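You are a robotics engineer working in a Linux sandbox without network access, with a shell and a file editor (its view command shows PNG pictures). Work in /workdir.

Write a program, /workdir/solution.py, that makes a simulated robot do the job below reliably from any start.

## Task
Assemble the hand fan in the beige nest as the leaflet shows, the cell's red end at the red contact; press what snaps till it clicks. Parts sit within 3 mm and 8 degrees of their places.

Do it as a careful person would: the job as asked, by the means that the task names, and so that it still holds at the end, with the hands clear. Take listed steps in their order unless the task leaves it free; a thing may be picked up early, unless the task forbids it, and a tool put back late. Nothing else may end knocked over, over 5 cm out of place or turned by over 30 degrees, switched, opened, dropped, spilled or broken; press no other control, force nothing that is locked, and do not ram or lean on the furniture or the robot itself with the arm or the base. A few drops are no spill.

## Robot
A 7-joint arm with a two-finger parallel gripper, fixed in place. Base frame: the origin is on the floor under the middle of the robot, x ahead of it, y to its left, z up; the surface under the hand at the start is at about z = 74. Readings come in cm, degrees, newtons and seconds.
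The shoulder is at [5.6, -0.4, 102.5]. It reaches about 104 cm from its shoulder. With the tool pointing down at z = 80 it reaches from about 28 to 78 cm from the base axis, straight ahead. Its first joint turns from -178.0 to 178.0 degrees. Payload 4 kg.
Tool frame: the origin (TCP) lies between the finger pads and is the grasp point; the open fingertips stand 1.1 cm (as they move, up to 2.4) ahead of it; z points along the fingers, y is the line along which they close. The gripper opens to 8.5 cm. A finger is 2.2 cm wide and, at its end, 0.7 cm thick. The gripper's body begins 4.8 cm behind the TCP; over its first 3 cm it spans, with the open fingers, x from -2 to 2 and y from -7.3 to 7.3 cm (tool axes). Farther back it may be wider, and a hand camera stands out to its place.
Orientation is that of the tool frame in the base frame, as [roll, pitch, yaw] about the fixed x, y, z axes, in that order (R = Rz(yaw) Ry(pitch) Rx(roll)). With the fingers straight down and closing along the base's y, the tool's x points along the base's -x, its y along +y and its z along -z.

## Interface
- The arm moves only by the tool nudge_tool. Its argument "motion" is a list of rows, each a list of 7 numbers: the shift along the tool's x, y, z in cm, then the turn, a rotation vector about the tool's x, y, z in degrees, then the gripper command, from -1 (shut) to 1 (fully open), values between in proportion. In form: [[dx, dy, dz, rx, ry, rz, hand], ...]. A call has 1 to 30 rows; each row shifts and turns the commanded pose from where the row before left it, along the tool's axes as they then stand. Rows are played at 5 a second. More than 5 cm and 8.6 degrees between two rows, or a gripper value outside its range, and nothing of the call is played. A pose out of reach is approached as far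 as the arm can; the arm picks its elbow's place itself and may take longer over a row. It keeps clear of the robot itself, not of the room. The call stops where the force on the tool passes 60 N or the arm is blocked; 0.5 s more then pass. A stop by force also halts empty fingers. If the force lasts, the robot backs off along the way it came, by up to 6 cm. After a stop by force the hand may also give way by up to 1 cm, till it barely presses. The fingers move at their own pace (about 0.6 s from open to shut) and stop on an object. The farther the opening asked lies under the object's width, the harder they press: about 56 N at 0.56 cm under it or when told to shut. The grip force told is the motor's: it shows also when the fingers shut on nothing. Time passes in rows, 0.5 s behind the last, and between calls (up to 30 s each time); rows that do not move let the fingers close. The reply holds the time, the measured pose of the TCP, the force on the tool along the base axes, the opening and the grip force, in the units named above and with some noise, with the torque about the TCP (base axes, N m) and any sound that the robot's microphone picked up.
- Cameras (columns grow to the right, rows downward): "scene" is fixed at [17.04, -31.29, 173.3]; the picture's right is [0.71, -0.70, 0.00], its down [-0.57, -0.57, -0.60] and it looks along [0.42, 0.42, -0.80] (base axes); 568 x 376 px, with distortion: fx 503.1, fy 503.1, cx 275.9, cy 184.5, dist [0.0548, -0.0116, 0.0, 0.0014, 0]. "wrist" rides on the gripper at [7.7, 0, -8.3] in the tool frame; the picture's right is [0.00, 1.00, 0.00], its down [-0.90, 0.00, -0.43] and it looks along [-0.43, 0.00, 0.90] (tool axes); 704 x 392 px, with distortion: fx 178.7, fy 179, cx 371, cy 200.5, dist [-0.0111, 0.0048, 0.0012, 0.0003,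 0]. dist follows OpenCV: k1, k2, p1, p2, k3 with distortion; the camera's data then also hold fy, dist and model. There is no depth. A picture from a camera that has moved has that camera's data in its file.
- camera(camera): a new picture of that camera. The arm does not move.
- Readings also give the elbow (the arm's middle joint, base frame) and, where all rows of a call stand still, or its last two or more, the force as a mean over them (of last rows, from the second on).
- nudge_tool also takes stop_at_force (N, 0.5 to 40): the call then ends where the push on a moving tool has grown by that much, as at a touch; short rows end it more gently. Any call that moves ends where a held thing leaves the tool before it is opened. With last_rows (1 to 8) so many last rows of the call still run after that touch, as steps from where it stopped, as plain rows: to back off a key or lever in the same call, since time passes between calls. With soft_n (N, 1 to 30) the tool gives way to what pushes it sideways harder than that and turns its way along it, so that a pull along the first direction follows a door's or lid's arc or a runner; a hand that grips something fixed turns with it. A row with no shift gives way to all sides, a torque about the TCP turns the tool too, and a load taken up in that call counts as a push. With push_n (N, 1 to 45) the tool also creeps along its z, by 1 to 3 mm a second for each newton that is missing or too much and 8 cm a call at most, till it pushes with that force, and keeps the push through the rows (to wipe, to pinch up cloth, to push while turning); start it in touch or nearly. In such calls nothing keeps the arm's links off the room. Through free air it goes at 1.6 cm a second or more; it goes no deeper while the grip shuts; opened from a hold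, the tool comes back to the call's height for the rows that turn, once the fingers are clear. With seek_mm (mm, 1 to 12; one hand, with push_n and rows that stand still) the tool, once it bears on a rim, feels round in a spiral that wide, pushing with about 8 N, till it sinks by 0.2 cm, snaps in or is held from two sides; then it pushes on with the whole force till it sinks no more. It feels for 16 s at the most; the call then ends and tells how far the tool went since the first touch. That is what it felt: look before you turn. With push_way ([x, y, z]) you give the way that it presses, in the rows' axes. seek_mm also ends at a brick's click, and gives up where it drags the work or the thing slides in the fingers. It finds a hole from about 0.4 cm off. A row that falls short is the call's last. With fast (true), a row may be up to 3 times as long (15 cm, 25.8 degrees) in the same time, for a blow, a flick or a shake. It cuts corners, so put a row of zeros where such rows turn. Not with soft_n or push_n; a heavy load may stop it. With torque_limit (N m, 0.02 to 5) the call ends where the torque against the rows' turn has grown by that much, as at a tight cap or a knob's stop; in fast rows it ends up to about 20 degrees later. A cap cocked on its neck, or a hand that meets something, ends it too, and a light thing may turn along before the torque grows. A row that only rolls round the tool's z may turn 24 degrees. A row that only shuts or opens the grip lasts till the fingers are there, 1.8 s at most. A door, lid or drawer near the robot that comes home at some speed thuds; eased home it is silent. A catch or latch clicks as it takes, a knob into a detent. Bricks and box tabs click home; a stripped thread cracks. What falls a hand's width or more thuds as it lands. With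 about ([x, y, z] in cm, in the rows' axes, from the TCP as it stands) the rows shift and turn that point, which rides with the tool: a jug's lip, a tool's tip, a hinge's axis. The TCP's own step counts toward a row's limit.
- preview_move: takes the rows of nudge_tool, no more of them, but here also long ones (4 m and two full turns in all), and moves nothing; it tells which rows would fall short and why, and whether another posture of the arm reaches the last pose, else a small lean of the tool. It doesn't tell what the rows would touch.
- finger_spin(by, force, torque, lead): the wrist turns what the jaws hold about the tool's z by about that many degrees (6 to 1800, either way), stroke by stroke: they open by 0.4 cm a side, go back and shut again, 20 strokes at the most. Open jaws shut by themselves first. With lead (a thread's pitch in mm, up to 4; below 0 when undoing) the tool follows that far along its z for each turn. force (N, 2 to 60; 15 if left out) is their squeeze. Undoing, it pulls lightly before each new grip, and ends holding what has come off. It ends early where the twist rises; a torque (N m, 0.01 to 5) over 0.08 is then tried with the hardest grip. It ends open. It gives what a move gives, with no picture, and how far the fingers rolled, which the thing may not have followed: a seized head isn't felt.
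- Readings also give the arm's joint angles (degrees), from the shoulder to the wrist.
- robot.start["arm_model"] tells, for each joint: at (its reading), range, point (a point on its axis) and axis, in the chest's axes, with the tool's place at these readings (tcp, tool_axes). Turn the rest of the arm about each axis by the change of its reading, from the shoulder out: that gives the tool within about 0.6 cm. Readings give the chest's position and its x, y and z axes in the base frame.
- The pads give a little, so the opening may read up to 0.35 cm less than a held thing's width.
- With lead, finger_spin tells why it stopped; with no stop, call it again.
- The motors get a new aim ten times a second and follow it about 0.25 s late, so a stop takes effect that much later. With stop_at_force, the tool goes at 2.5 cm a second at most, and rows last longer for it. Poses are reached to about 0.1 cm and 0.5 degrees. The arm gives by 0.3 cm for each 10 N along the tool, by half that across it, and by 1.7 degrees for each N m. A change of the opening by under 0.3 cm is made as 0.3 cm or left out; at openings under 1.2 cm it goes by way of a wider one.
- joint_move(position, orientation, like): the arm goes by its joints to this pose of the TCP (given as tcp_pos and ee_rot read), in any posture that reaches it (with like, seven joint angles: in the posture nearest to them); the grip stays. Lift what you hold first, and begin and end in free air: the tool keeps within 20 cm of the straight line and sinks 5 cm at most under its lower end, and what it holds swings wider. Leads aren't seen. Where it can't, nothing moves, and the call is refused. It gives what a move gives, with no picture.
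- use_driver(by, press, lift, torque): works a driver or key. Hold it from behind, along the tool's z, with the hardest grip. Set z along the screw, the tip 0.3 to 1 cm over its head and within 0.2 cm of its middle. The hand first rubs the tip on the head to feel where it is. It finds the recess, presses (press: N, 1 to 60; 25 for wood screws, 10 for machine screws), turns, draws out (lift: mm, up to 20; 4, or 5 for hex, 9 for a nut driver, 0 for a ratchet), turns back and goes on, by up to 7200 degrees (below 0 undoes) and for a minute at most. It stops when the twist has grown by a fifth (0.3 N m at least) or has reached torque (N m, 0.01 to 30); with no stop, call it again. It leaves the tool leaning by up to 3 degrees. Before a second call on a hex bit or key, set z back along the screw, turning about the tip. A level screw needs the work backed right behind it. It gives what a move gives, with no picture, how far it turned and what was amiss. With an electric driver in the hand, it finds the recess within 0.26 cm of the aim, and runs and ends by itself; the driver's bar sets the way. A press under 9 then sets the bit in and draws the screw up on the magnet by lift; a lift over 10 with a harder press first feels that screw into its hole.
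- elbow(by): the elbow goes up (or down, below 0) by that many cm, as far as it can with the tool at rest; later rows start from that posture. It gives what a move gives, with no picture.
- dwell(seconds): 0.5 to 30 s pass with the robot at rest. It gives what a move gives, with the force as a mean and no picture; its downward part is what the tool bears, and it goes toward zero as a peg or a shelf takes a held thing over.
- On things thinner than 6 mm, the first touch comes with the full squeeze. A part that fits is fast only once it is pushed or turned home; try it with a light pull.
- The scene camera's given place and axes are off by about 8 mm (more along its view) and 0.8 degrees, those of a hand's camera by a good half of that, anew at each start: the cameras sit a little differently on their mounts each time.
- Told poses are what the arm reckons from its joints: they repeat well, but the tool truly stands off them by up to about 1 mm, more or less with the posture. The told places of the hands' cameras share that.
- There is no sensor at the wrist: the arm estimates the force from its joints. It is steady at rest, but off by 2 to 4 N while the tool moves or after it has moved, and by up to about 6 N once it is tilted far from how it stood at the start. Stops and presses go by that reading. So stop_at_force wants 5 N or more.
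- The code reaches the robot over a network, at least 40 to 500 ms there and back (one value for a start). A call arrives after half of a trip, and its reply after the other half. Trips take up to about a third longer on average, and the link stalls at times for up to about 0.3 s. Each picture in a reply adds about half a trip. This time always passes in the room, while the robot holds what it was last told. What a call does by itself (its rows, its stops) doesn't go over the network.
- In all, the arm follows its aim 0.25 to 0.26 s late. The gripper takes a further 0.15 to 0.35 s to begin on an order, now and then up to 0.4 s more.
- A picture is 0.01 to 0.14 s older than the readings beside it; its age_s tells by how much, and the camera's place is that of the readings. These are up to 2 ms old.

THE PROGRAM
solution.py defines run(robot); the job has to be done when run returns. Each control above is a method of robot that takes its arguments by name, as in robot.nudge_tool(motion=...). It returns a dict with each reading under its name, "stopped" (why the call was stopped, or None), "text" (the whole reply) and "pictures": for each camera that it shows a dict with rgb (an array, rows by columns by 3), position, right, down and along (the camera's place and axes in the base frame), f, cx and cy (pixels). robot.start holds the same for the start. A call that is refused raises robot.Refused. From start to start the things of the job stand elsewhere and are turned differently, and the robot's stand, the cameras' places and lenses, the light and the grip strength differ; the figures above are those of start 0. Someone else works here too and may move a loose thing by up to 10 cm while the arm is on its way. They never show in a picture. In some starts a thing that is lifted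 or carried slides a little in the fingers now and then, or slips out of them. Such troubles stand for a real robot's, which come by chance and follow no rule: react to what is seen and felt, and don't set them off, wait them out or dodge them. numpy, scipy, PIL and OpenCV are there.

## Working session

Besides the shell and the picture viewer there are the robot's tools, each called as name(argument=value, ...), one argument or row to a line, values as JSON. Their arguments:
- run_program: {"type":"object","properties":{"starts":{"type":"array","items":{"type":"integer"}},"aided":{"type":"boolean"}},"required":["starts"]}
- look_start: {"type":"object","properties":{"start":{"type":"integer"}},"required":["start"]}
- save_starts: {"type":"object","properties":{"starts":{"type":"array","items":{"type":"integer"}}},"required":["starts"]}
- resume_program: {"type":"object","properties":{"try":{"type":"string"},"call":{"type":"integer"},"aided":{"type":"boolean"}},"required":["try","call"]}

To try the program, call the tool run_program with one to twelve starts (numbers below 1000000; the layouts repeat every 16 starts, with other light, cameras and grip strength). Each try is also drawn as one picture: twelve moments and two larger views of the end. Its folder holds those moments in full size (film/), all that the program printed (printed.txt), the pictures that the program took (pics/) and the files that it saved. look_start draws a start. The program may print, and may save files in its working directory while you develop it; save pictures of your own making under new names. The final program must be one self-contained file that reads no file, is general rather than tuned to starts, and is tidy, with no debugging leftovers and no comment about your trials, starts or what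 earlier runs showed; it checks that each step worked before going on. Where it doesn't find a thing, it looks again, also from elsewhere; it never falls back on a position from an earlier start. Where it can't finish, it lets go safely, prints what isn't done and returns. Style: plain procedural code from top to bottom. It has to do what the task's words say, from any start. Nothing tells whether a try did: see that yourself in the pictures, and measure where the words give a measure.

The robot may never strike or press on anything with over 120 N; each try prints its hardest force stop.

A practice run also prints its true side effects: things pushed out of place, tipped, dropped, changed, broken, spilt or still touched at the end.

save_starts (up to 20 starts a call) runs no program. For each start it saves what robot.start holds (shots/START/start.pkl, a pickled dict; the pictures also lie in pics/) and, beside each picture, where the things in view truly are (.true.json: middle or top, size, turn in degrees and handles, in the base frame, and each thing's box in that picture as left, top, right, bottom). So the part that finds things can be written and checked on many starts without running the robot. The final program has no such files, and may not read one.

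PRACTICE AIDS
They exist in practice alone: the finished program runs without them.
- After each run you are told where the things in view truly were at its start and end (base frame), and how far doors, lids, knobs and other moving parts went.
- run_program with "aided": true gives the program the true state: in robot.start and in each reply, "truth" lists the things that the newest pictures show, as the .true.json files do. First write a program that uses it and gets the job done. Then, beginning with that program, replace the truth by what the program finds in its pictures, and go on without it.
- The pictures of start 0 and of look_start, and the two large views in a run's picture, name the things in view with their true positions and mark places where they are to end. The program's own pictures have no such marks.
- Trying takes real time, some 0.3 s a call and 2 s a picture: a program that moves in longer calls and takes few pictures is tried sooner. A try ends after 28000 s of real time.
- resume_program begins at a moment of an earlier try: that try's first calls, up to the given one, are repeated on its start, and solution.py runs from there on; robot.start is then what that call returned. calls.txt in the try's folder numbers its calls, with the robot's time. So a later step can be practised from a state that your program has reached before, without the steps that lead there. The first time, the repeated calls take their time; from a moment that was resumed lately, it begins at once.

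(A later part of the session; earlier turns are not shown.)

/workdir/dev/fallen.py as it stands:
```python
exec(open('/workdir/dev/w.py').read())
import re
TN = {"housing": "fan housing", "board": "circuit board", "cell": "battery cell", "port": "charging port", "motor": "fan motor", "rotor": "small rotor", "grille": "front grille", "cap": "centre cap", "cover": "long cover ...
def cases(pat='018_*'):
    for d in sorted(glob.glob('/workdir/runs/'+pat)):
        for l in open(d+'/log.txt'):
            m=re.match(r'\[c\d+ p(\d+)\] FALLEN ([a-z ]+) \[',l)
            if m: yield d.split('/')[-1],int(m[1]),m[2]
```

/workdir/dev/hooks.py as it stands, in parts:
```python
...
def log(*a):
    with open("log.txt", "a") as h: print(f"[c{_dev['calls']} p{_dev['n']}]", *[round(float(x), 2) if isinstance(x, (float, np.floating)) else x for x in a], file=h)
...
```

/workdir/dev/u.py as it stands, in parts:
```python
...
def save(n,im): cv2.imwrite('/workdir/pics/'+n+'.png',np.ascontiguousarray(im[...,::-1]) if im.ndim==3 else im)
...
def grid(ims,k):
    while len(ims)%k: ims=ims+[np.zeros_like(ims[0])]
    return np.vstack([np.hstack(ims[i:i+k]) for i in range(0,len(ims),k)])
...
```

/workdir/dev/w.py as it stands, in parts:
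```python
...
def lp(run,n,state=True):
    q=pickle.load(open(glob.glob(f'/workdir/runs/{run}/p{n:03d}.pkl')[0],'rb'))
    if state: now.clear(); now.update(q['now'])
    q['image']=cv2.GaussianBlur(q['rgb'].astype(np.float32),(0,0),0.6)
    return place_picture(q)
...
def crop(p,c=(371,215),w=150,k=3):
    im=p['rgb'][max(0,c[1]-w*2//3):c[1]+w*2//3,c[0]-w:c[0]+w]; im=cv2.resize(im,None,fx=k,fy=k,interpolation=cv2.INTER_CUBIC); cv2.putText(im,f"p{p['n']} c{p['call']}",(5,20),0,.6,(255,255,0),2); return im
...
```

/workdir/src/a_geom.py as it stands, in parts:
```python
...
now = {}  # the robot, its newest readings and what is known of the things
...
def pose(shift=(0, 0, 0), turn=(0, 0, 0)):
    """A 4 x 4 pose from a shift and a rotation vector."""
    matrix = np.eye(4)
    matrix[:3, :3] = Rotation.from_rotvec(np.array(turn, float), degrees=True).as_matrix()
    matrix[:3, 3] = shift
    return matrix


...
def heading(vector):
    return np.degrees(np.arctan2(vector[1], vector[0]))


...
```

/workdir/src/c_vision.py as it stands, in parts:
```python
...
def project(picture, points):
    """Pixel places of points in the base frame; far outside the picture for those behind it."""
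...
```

```bash
cd /workdir; cat > dev/p.sh <<'EOF'
#!/bin/bash
# p.sh run part [lines] [skip]
awk -v n="===== $2" 'index($0,"=====")&&p{exit} index($0,n){p=1} p' /workdir/runs/$1/log.txt | grep -v "look for\|heard: snap" | sed -e 's/array//g; s/  */ /g; s/; the commanded pose.*//' | tail -n +${4:-2} | head -${3:-14} | cut -c1-150
EOF
chmod +x dev/p.sh; dev/p.sh 019_start22 motor 14; echo; dev/p.sh 019_start25 black 12; echo; dev/p.sh 019_start25 key 22; echo; dev/p.sh 019_start27 red 12; echo; dev/p.sh 019_start26 motor 12; grep -n "60 N\|force on the tool p" runs/019_start26/log.txt | cut -c1-150
```

```text
[c49 p18] seen motor (True, 0.94, ([60.499, 39.474, 75.15 ]), ([0.136, 0.106, 0. ])) TRUE [60.4, 39.5] foot 74.0 yaw 38.0 tilt 0
[c51 p18] take True 2.47 35.72 [ 0. -0.] miss 0.04
[c53 p19] gripped 2.4 31.0 0.68 [0.074 0.026] [0.12 0.041 3.202] [0. 0. 0.]
[c54 p19] DROPPED motor
[c66 p25] look near motor 0.55 True at [14.2 24.3 0.1] tilt 169 TRUE d 16.2 tilt 87
[c66 p25] rescue {'cost': 200.72, 'width': 2.38, 'opening': 3.58, 'left': 82.0, 'room': 0.2}
[c68 p25] take None 0.2 -18.98 [56.876 -6.118] miss 0.15
[c70 p26] gripped 1.88 0.0 0.17 [-0.049 -0.012] [0.684 0.025 2.096] [ 0. -0. 0.]
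[c84 p32] look near motor 0.44 True at [14.6 25.3 1.4] tilt 102 TRUE d 16.9 tilt 87
[c90 p35] look near motor 0.38 True at [ 4.4 25. 0.4] tilt 96 TRUE d 8.2 tilt 87
[c96 p38] look near motor 0.39 True at [27.9 25.3 1.4] tilt 89 TRUE d 29.6 tilt 87
[c125 p51] rescue {'cost': 193.17, 'width': 2.38, 'opening': 3.58, 'left': 80.0, 'room': 0.27}
[c127 p51] take None 0.27 -1.34 [37.715 1.682] miss 0.09
[c129 p52] gripped 1.84 0.0 0.33 [-0.119 0.007] [-0.318 0.027 2.021] [ 0. 0.2 -0. ]

[c493 p157] seen black contact (True, 0.32, ([58.558, -7.393, 74.955]), ([-2.343, -0.177, 0. ])) TRUE [58.3, -7.4] foot 74.0 yaw -2.0 tilt 90
[c495 p158] seen black contact (True, 0.32, ([57.678, -7.374, 74.955]), ([-0.88 , 0.019, 0. ])) TRUE [58.3, -7.4] foot 74.0 yaw -2.0 tilt 90
[c497 p158] take True 1.7 -1.85 [-0. -0.] miss 0.1
[c499 p159] gripped 1.83 0.2 0.55 [0.033 0.065] [0.08 0.11 3.524] [ 0. 0. -0.3]
[c503 p160] seen black contact (True, 0.43, ([57.601, -7.36 , 74.955]), ([-0.077, 0.014, 0. ])) TRUE [58.3, -7.4] foot 74.0 yaw -2.0 tilt 90
[c505 p160] take True 1.7 -2.18 [-0. -0.] miss 0.04
[c507 p161] gripped 1.83 0.0 0.52 [0.109 0.053] [0.098 0.101 3.629] [ 0. 0. -0.1]
[c511 p162] seen black contact (True, 0.45, ([57.597, -7.386, 74.955]), ([-0.004, -0.026, -0. ])) TRUE [58.3, -7.4] foot 74.0 yaw -2.0 tilt 90
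[c513 p162] take True 1.7 -1.0 [-0. -0.] miss 0.06
[c515 p163] gripped 1.83 0.0 0.5 [0.103 0.03 ] [0.092 0.089 3.572] [ 0. 0. -0.1]
[c519 p164] seen black contact (True, 0.42, ([57.599, -7.351, 74.955]), ([0.002, 0.035, 0. ])) TRUE [58.3, -7.4] foot 74.0 yaw -2.0 tilt 90
[c521 p164] take True 1.7 -1.68 [-0. -0.] miss 0.09

[c963 p301] seen key (True, 0.83, ([48.074, -9.249, 74.59 ]), ([ 0.038, -0.04 , 0. ])) TRUE [48.2, -9.2] foot 74.0 yaw -168.0 tilt 90
[c965 p301] take False 1.76 10.53 [ 0. -0.] miss 0.06
[c967 p302] gripped 1.2 22.3 0.71 [0.017 0.067] [-0.736 -0.009 1.981] [ 0.2 0. -0. ]
[c967 p302] lay at [ 44.827 -10.548 74.59 ] -76.0 [ 0.057 -0.335]
[c970 p303] laid [-0.05 -0.04 0. ]
[c974 p304] seen key (True, 0.83, ([ 44.852, -11.289, 74.59 ]), ([-0.16 , 0.013, 0. ])) TRUE [45.0, -11.3] foot 73.9 yaw -166.0 tilt 90
[c978 p306] bore 0.74 {1: 0.42050928, -1: -0.090129256} [ 0.01 -0.013 0. ] -76.48
[c980 p306] take None None -76.48 [ 14.024 -58.338] miss 0.06
[c982 p307] gripped 1.2 22.4 1.0 [0.034 0.022] [-0.092 0.009 3.376] [-0.5 0. -0. ]
[c982 p307] lay at [45.704 -8.524 74. ] -12.0 [-29.723 5.85 ]
[c985 p308] laid [ 0. 0.05 -0.04]
[c989 p309] seen key (True, 0.55, ([45.82 , -8.506, 74.775]), ([0.116, 0.019, 0. ])) TRUE [45.9, -8.5] foot 74.0 yaw -18.0 tilt 0
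[c991 p309] take True 2.67 -11.94 [-0. -0.] miss 0.03
[c993 p310] gripped 1.2 23.5 0.68 [-0.092 0.034] [-0.069 0.011 3.512] [0. 0. 0.]
[c994 p310] DROPPED key
[c1002 p314] look near key 0.72 True at [21.9 -8.2 -0.4] tilt 178 TRUE d 0.2 tilt 0
[c1002 p314] rescue {'cost': 48.92, 'width': 1.18, 'opening': 2.38, 'left': 0.0, 'room': 0.39}
[c1004 p314] take None 0.39 -76.49 [-5.436 27.677] miss 0.08
[c1006 p315] gripped 1.2 22.4 0.95 [-0.032 0.063] [-0.694 0.07 2.073] [0. 0. 0.]
[c1006 p315] lay at [42.939 -4.571 74.57 ] -68.0 [ 22.39 -55.286]
[c1010 p316] laid [ 0.01 -0.03 1.25]
[c1022 p320] look near key 0.88 False at [20.2 -9. -0.6] tilt 90 TRUE d 0.2 tilt 90

[c354 p112] seen red contact (True, 0.96, ([73.626, 10.227, 74.955]), ([ 0.005, -0.033, 0. ])) TRUE [73.7, 10.2] foot 74.0 yaw -7.0 tilt 0
[c356 p112] take True 2.87 -7.07 [-0. -0.] miss 0.08
[c358 p113] gripped 2.4 23.4 0.92 [0.033 0.008] [0.04 0.025 3.547] [0. 0. 0.7]
[c359 p113] DROPPED red contact
[c369 p118] look near red contact 0.87 True at [4.4 4.6 0.4] tilt 89 TRUE d 0.1 tilt 90
[c369 p118] rescue None
[c379 p123] look near red contact 0.46 True at [17.2 0.1 2.9] tilt 150 TRUE d 13.8 tilt 90
[c385 p126] look near red contact 0.95 True at [4.3 4.6 0.4] tilt 90 TRUE d 0.1 tilt 90
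[c385 p126] rescue None
[c395 p131] look near red contact 0.47 True at [17.1 0.1 3.1] tilt 152 TRUE d 13.7 tilt 90
[c401 p134] look near red contact 0.92 True at [4.3 4.7 0.4] tilt 89 TRUE d 0.1 tilt 90
[c401 p134] rescue None

[c243 p84] seen motor (True, 0.9, ([ 63.376, -30.574, 75.15 ]), ([-0.037, -0.222, 0. ])) TRUE [63.3, -30.6] foot 74.0 yaw 73.0 tilt 0
[c245 p84] take True 1.43 -27.89 [-0. -0.] miss 0.03
[c247 p85] gripped 2.36 30.6 0.73 [0.121 0.045] [0.127 0.037 3.207] [0. 0. 0.]
[c248 p85] DROPPED motor
[c258 p90] look near motor 0.41 True at [14. 22.7 0.5] tilt 83 TRUE d 18.9 tilt 137
[c264 p93] look near motor 0.39 True at [12.1 23. 1.1] tilt 83 TRUE d 18.0 tilt 137
[c270 p96] look near motor 0.41 True at [-9. 24.1 -0.2] tilt 151 TRUE d 19.7 tilt 137
[c296 p109] rescue {'cost': 124.64, 'width': 2.38, 'opening': 3.58, 'left': 52.0, 'room': 0.3}
[c298 p109] take None 0.3 -14.41 [ 56.547 -26.469] miss 0.11
[c300 p110] gripped 1.84 0.2 0.23 [0.018 0.014] [ 0.455 -0.026 2.24 ] [-0. -0. -0.]
[c315 p116] look near motor 0.44 True at [-17.8 3.1 0.2] tilt 91 TRUE d 20.6 tilt 137
[c321 p119] look near motor 0.41 True at [-6.8 24. 0.9] tilt 94 TRUE d 18.5 tilt 137
288:[c937 p379]       !! stopped in row 11: the force on the tool passed its limit at 85 N (the readings are from after the stop); the commanded pose 
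372:[c1181 p488]       !! stopped in row 11: the force on the tool passed its limit at 60 N (the readings are from after the stop); the commanded pose
```

```bash
cd /workdir && sed -n '285,289p;370,373p' runs/019_start26/log.txt | cut -c1-140; for c in 936 937 1181; do grep -A4 "^#$c " runs/019_start26/replies.txt | grep -v time_s | tr '\n' ' '; echo; done; dev/p.sh 019_start25 key 14 24; cat > dev/t.py <<'EOF'
exec(open('/workdir/dev/fallen.py').read())
ims=[]
for run,ns in (('019_start22',(20,21,22)),('019_start26',(86,87,88)),('019_start27',(116,117,118))):
    for k in ns:
        p=lp(run,k); t=p['truth'][TN['motor' if '27' not in run else 'red contact']]; c=project(p,np.array(t['centre'])).astype(int); ims.append(crop(p,c=tuple(np.clip(c,40,(660,350))),w=36,k=2.2))
    print(t['centre'],now['last seen'],now['leaflet'][:3,3],heading(now['leaflet'][:3,0]))
save('t',grid(ims,9))
EOF
python3 dev/t.py
```

```text
[c932 p377] look for motor 0.18
[c934 p378] look for motor 0.18
[c936 p379] look for motor 0.13
[c937 p379]       !! stopped in row 11: the force on the tool passed its limit at 85 N (the readings are from after the stop); the commanded
[c938 p380] look for motor 0.13
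[c1178 p487] look for motor None
[c1180 p488] look for motor None
[c1181 p488]       !! stopped in row 11: the force on the tool passed its limit at 60 N (the readings are from after the stop); the commande
[c1182 p489] look for motor None

#937 nudge_tool {'motion': 12} tcp_pos: [53.4, 50.79, 93.23] ee_rot: [-179.2, -33.5, 46.2] contact_force: [0.8, -4.8, -0.6] 
#1181 nudge_tool {'motion': 12} tcp_pos: [53.53, 50.75, 92.98] ee_rot: [-179.5, -33.2, 46.2] contact_force: [-0.8, -3.1, -0.2] 
[c1024 p320] take False 0.46 -86.47 [-0. -0.] miss 0.41
[c1027 p321] seen key (True, 0.81, ([44.617, -2.176, 74.59 ]), ([-0.001, 0.037, 0. ])) TRUE [44.8, -2.2] foot 73.8 yaw -175.0 tilt 90
[c1029 p321] take False 0.43 -84.11 [-0. -0.] miss 0.42
[c1032 p322] seen key (True, 0.82, ([44.622, -2.174, 74.59 ]), ([0.005, 0.003, 0. ])) TRUE [44.8, -2.2] foot 73.8 yaw -175.0 tilt 90
[c1034 p322] take False 0.43 -84.8 [-0. -0.] miss 0.42
[c1037 p323] seen key (True, 0.82, ([44.631, -2.214, 74.59 ]), ([ 0.01, -0.04, 0. ])) TRUE [44.8, -2.2] foot 73.8 yaw -175.0 tilt 90
[c1039 p323] take False 0.44 -85.41 [-0. -0.] miss 0.39
[c1042 p324] seen key (True, 0.83, ([44.636, -2.155, 74.59 ]), ([0.005, 0.059, 0. ])) TRUE [44.8, -2.2] foot 73.8 yaw -175.0 tilt 90
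[c1044 p324] take False 0.43 -85.49 [-0. -0.] miss 0.39
[c1047 p325] seen key (True, 0.79, ([44.636, -2.174, 74.59 ]), ([-0. , -0.02, 0. ])) TRUE [44.8, -2.2] foot 73.8 yaw -175.0 tilt 90
[c1049 p325] take False 0.44 -85.65 [-0. -0.] miss 0.41
[c1052 p326] seen key (True, 0.84, ([44.631, -2.185, 74.59 ]), ([-0.005, -0.011, 0. ])) TRUE [44.8, -2.2] foot 73.8 yaw -175.0 tilt 90
[c1054 p326] take False 0.43 -84.85 [-0. -0.] miss 0.41
[c1057 p327] seen key (True, 0.8, ([44.629, -2.173, 74.59 ]), ([-0.002, 0.013, 0. ])) TRUE [44.8, -2.2] foot 73.8 yaw -175.0 tilt 90
[72.7, 14.0, 75.2] {'housing': array([53.872,  5.894, 76.895]), 'motor': array([62.743, 12.884, 80.57 ])} [77.44   6.384 74.   ] 0.22888886703211084
[61.8, -4.3, 74.9] {'housing': array([53.92 , -9.035, 76.895]), 'motor': array([62.909, -2.096, 77.79 ])} [ 75.984 -12.622  74.   ] -2.666500529334117
[63.5, 18.4, 75.5] {'housing': array([58.743, 15.964, 76.895]), 'motor': array([58.788, 22.973, 76.53 ]), 'rotor': array([58.835, 23.007, 77.896]), 'board': array([58.797, 15.793, 76.817]), 'port': array([58.627,  4.949, 76.5  ]), 'black contact': array([58.618,  6.119, 76.435]), 'red contact': array([58.687, 13.428, 78.71 ])} [82.117 22.897 74.   ] 0.2145435199250899
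```

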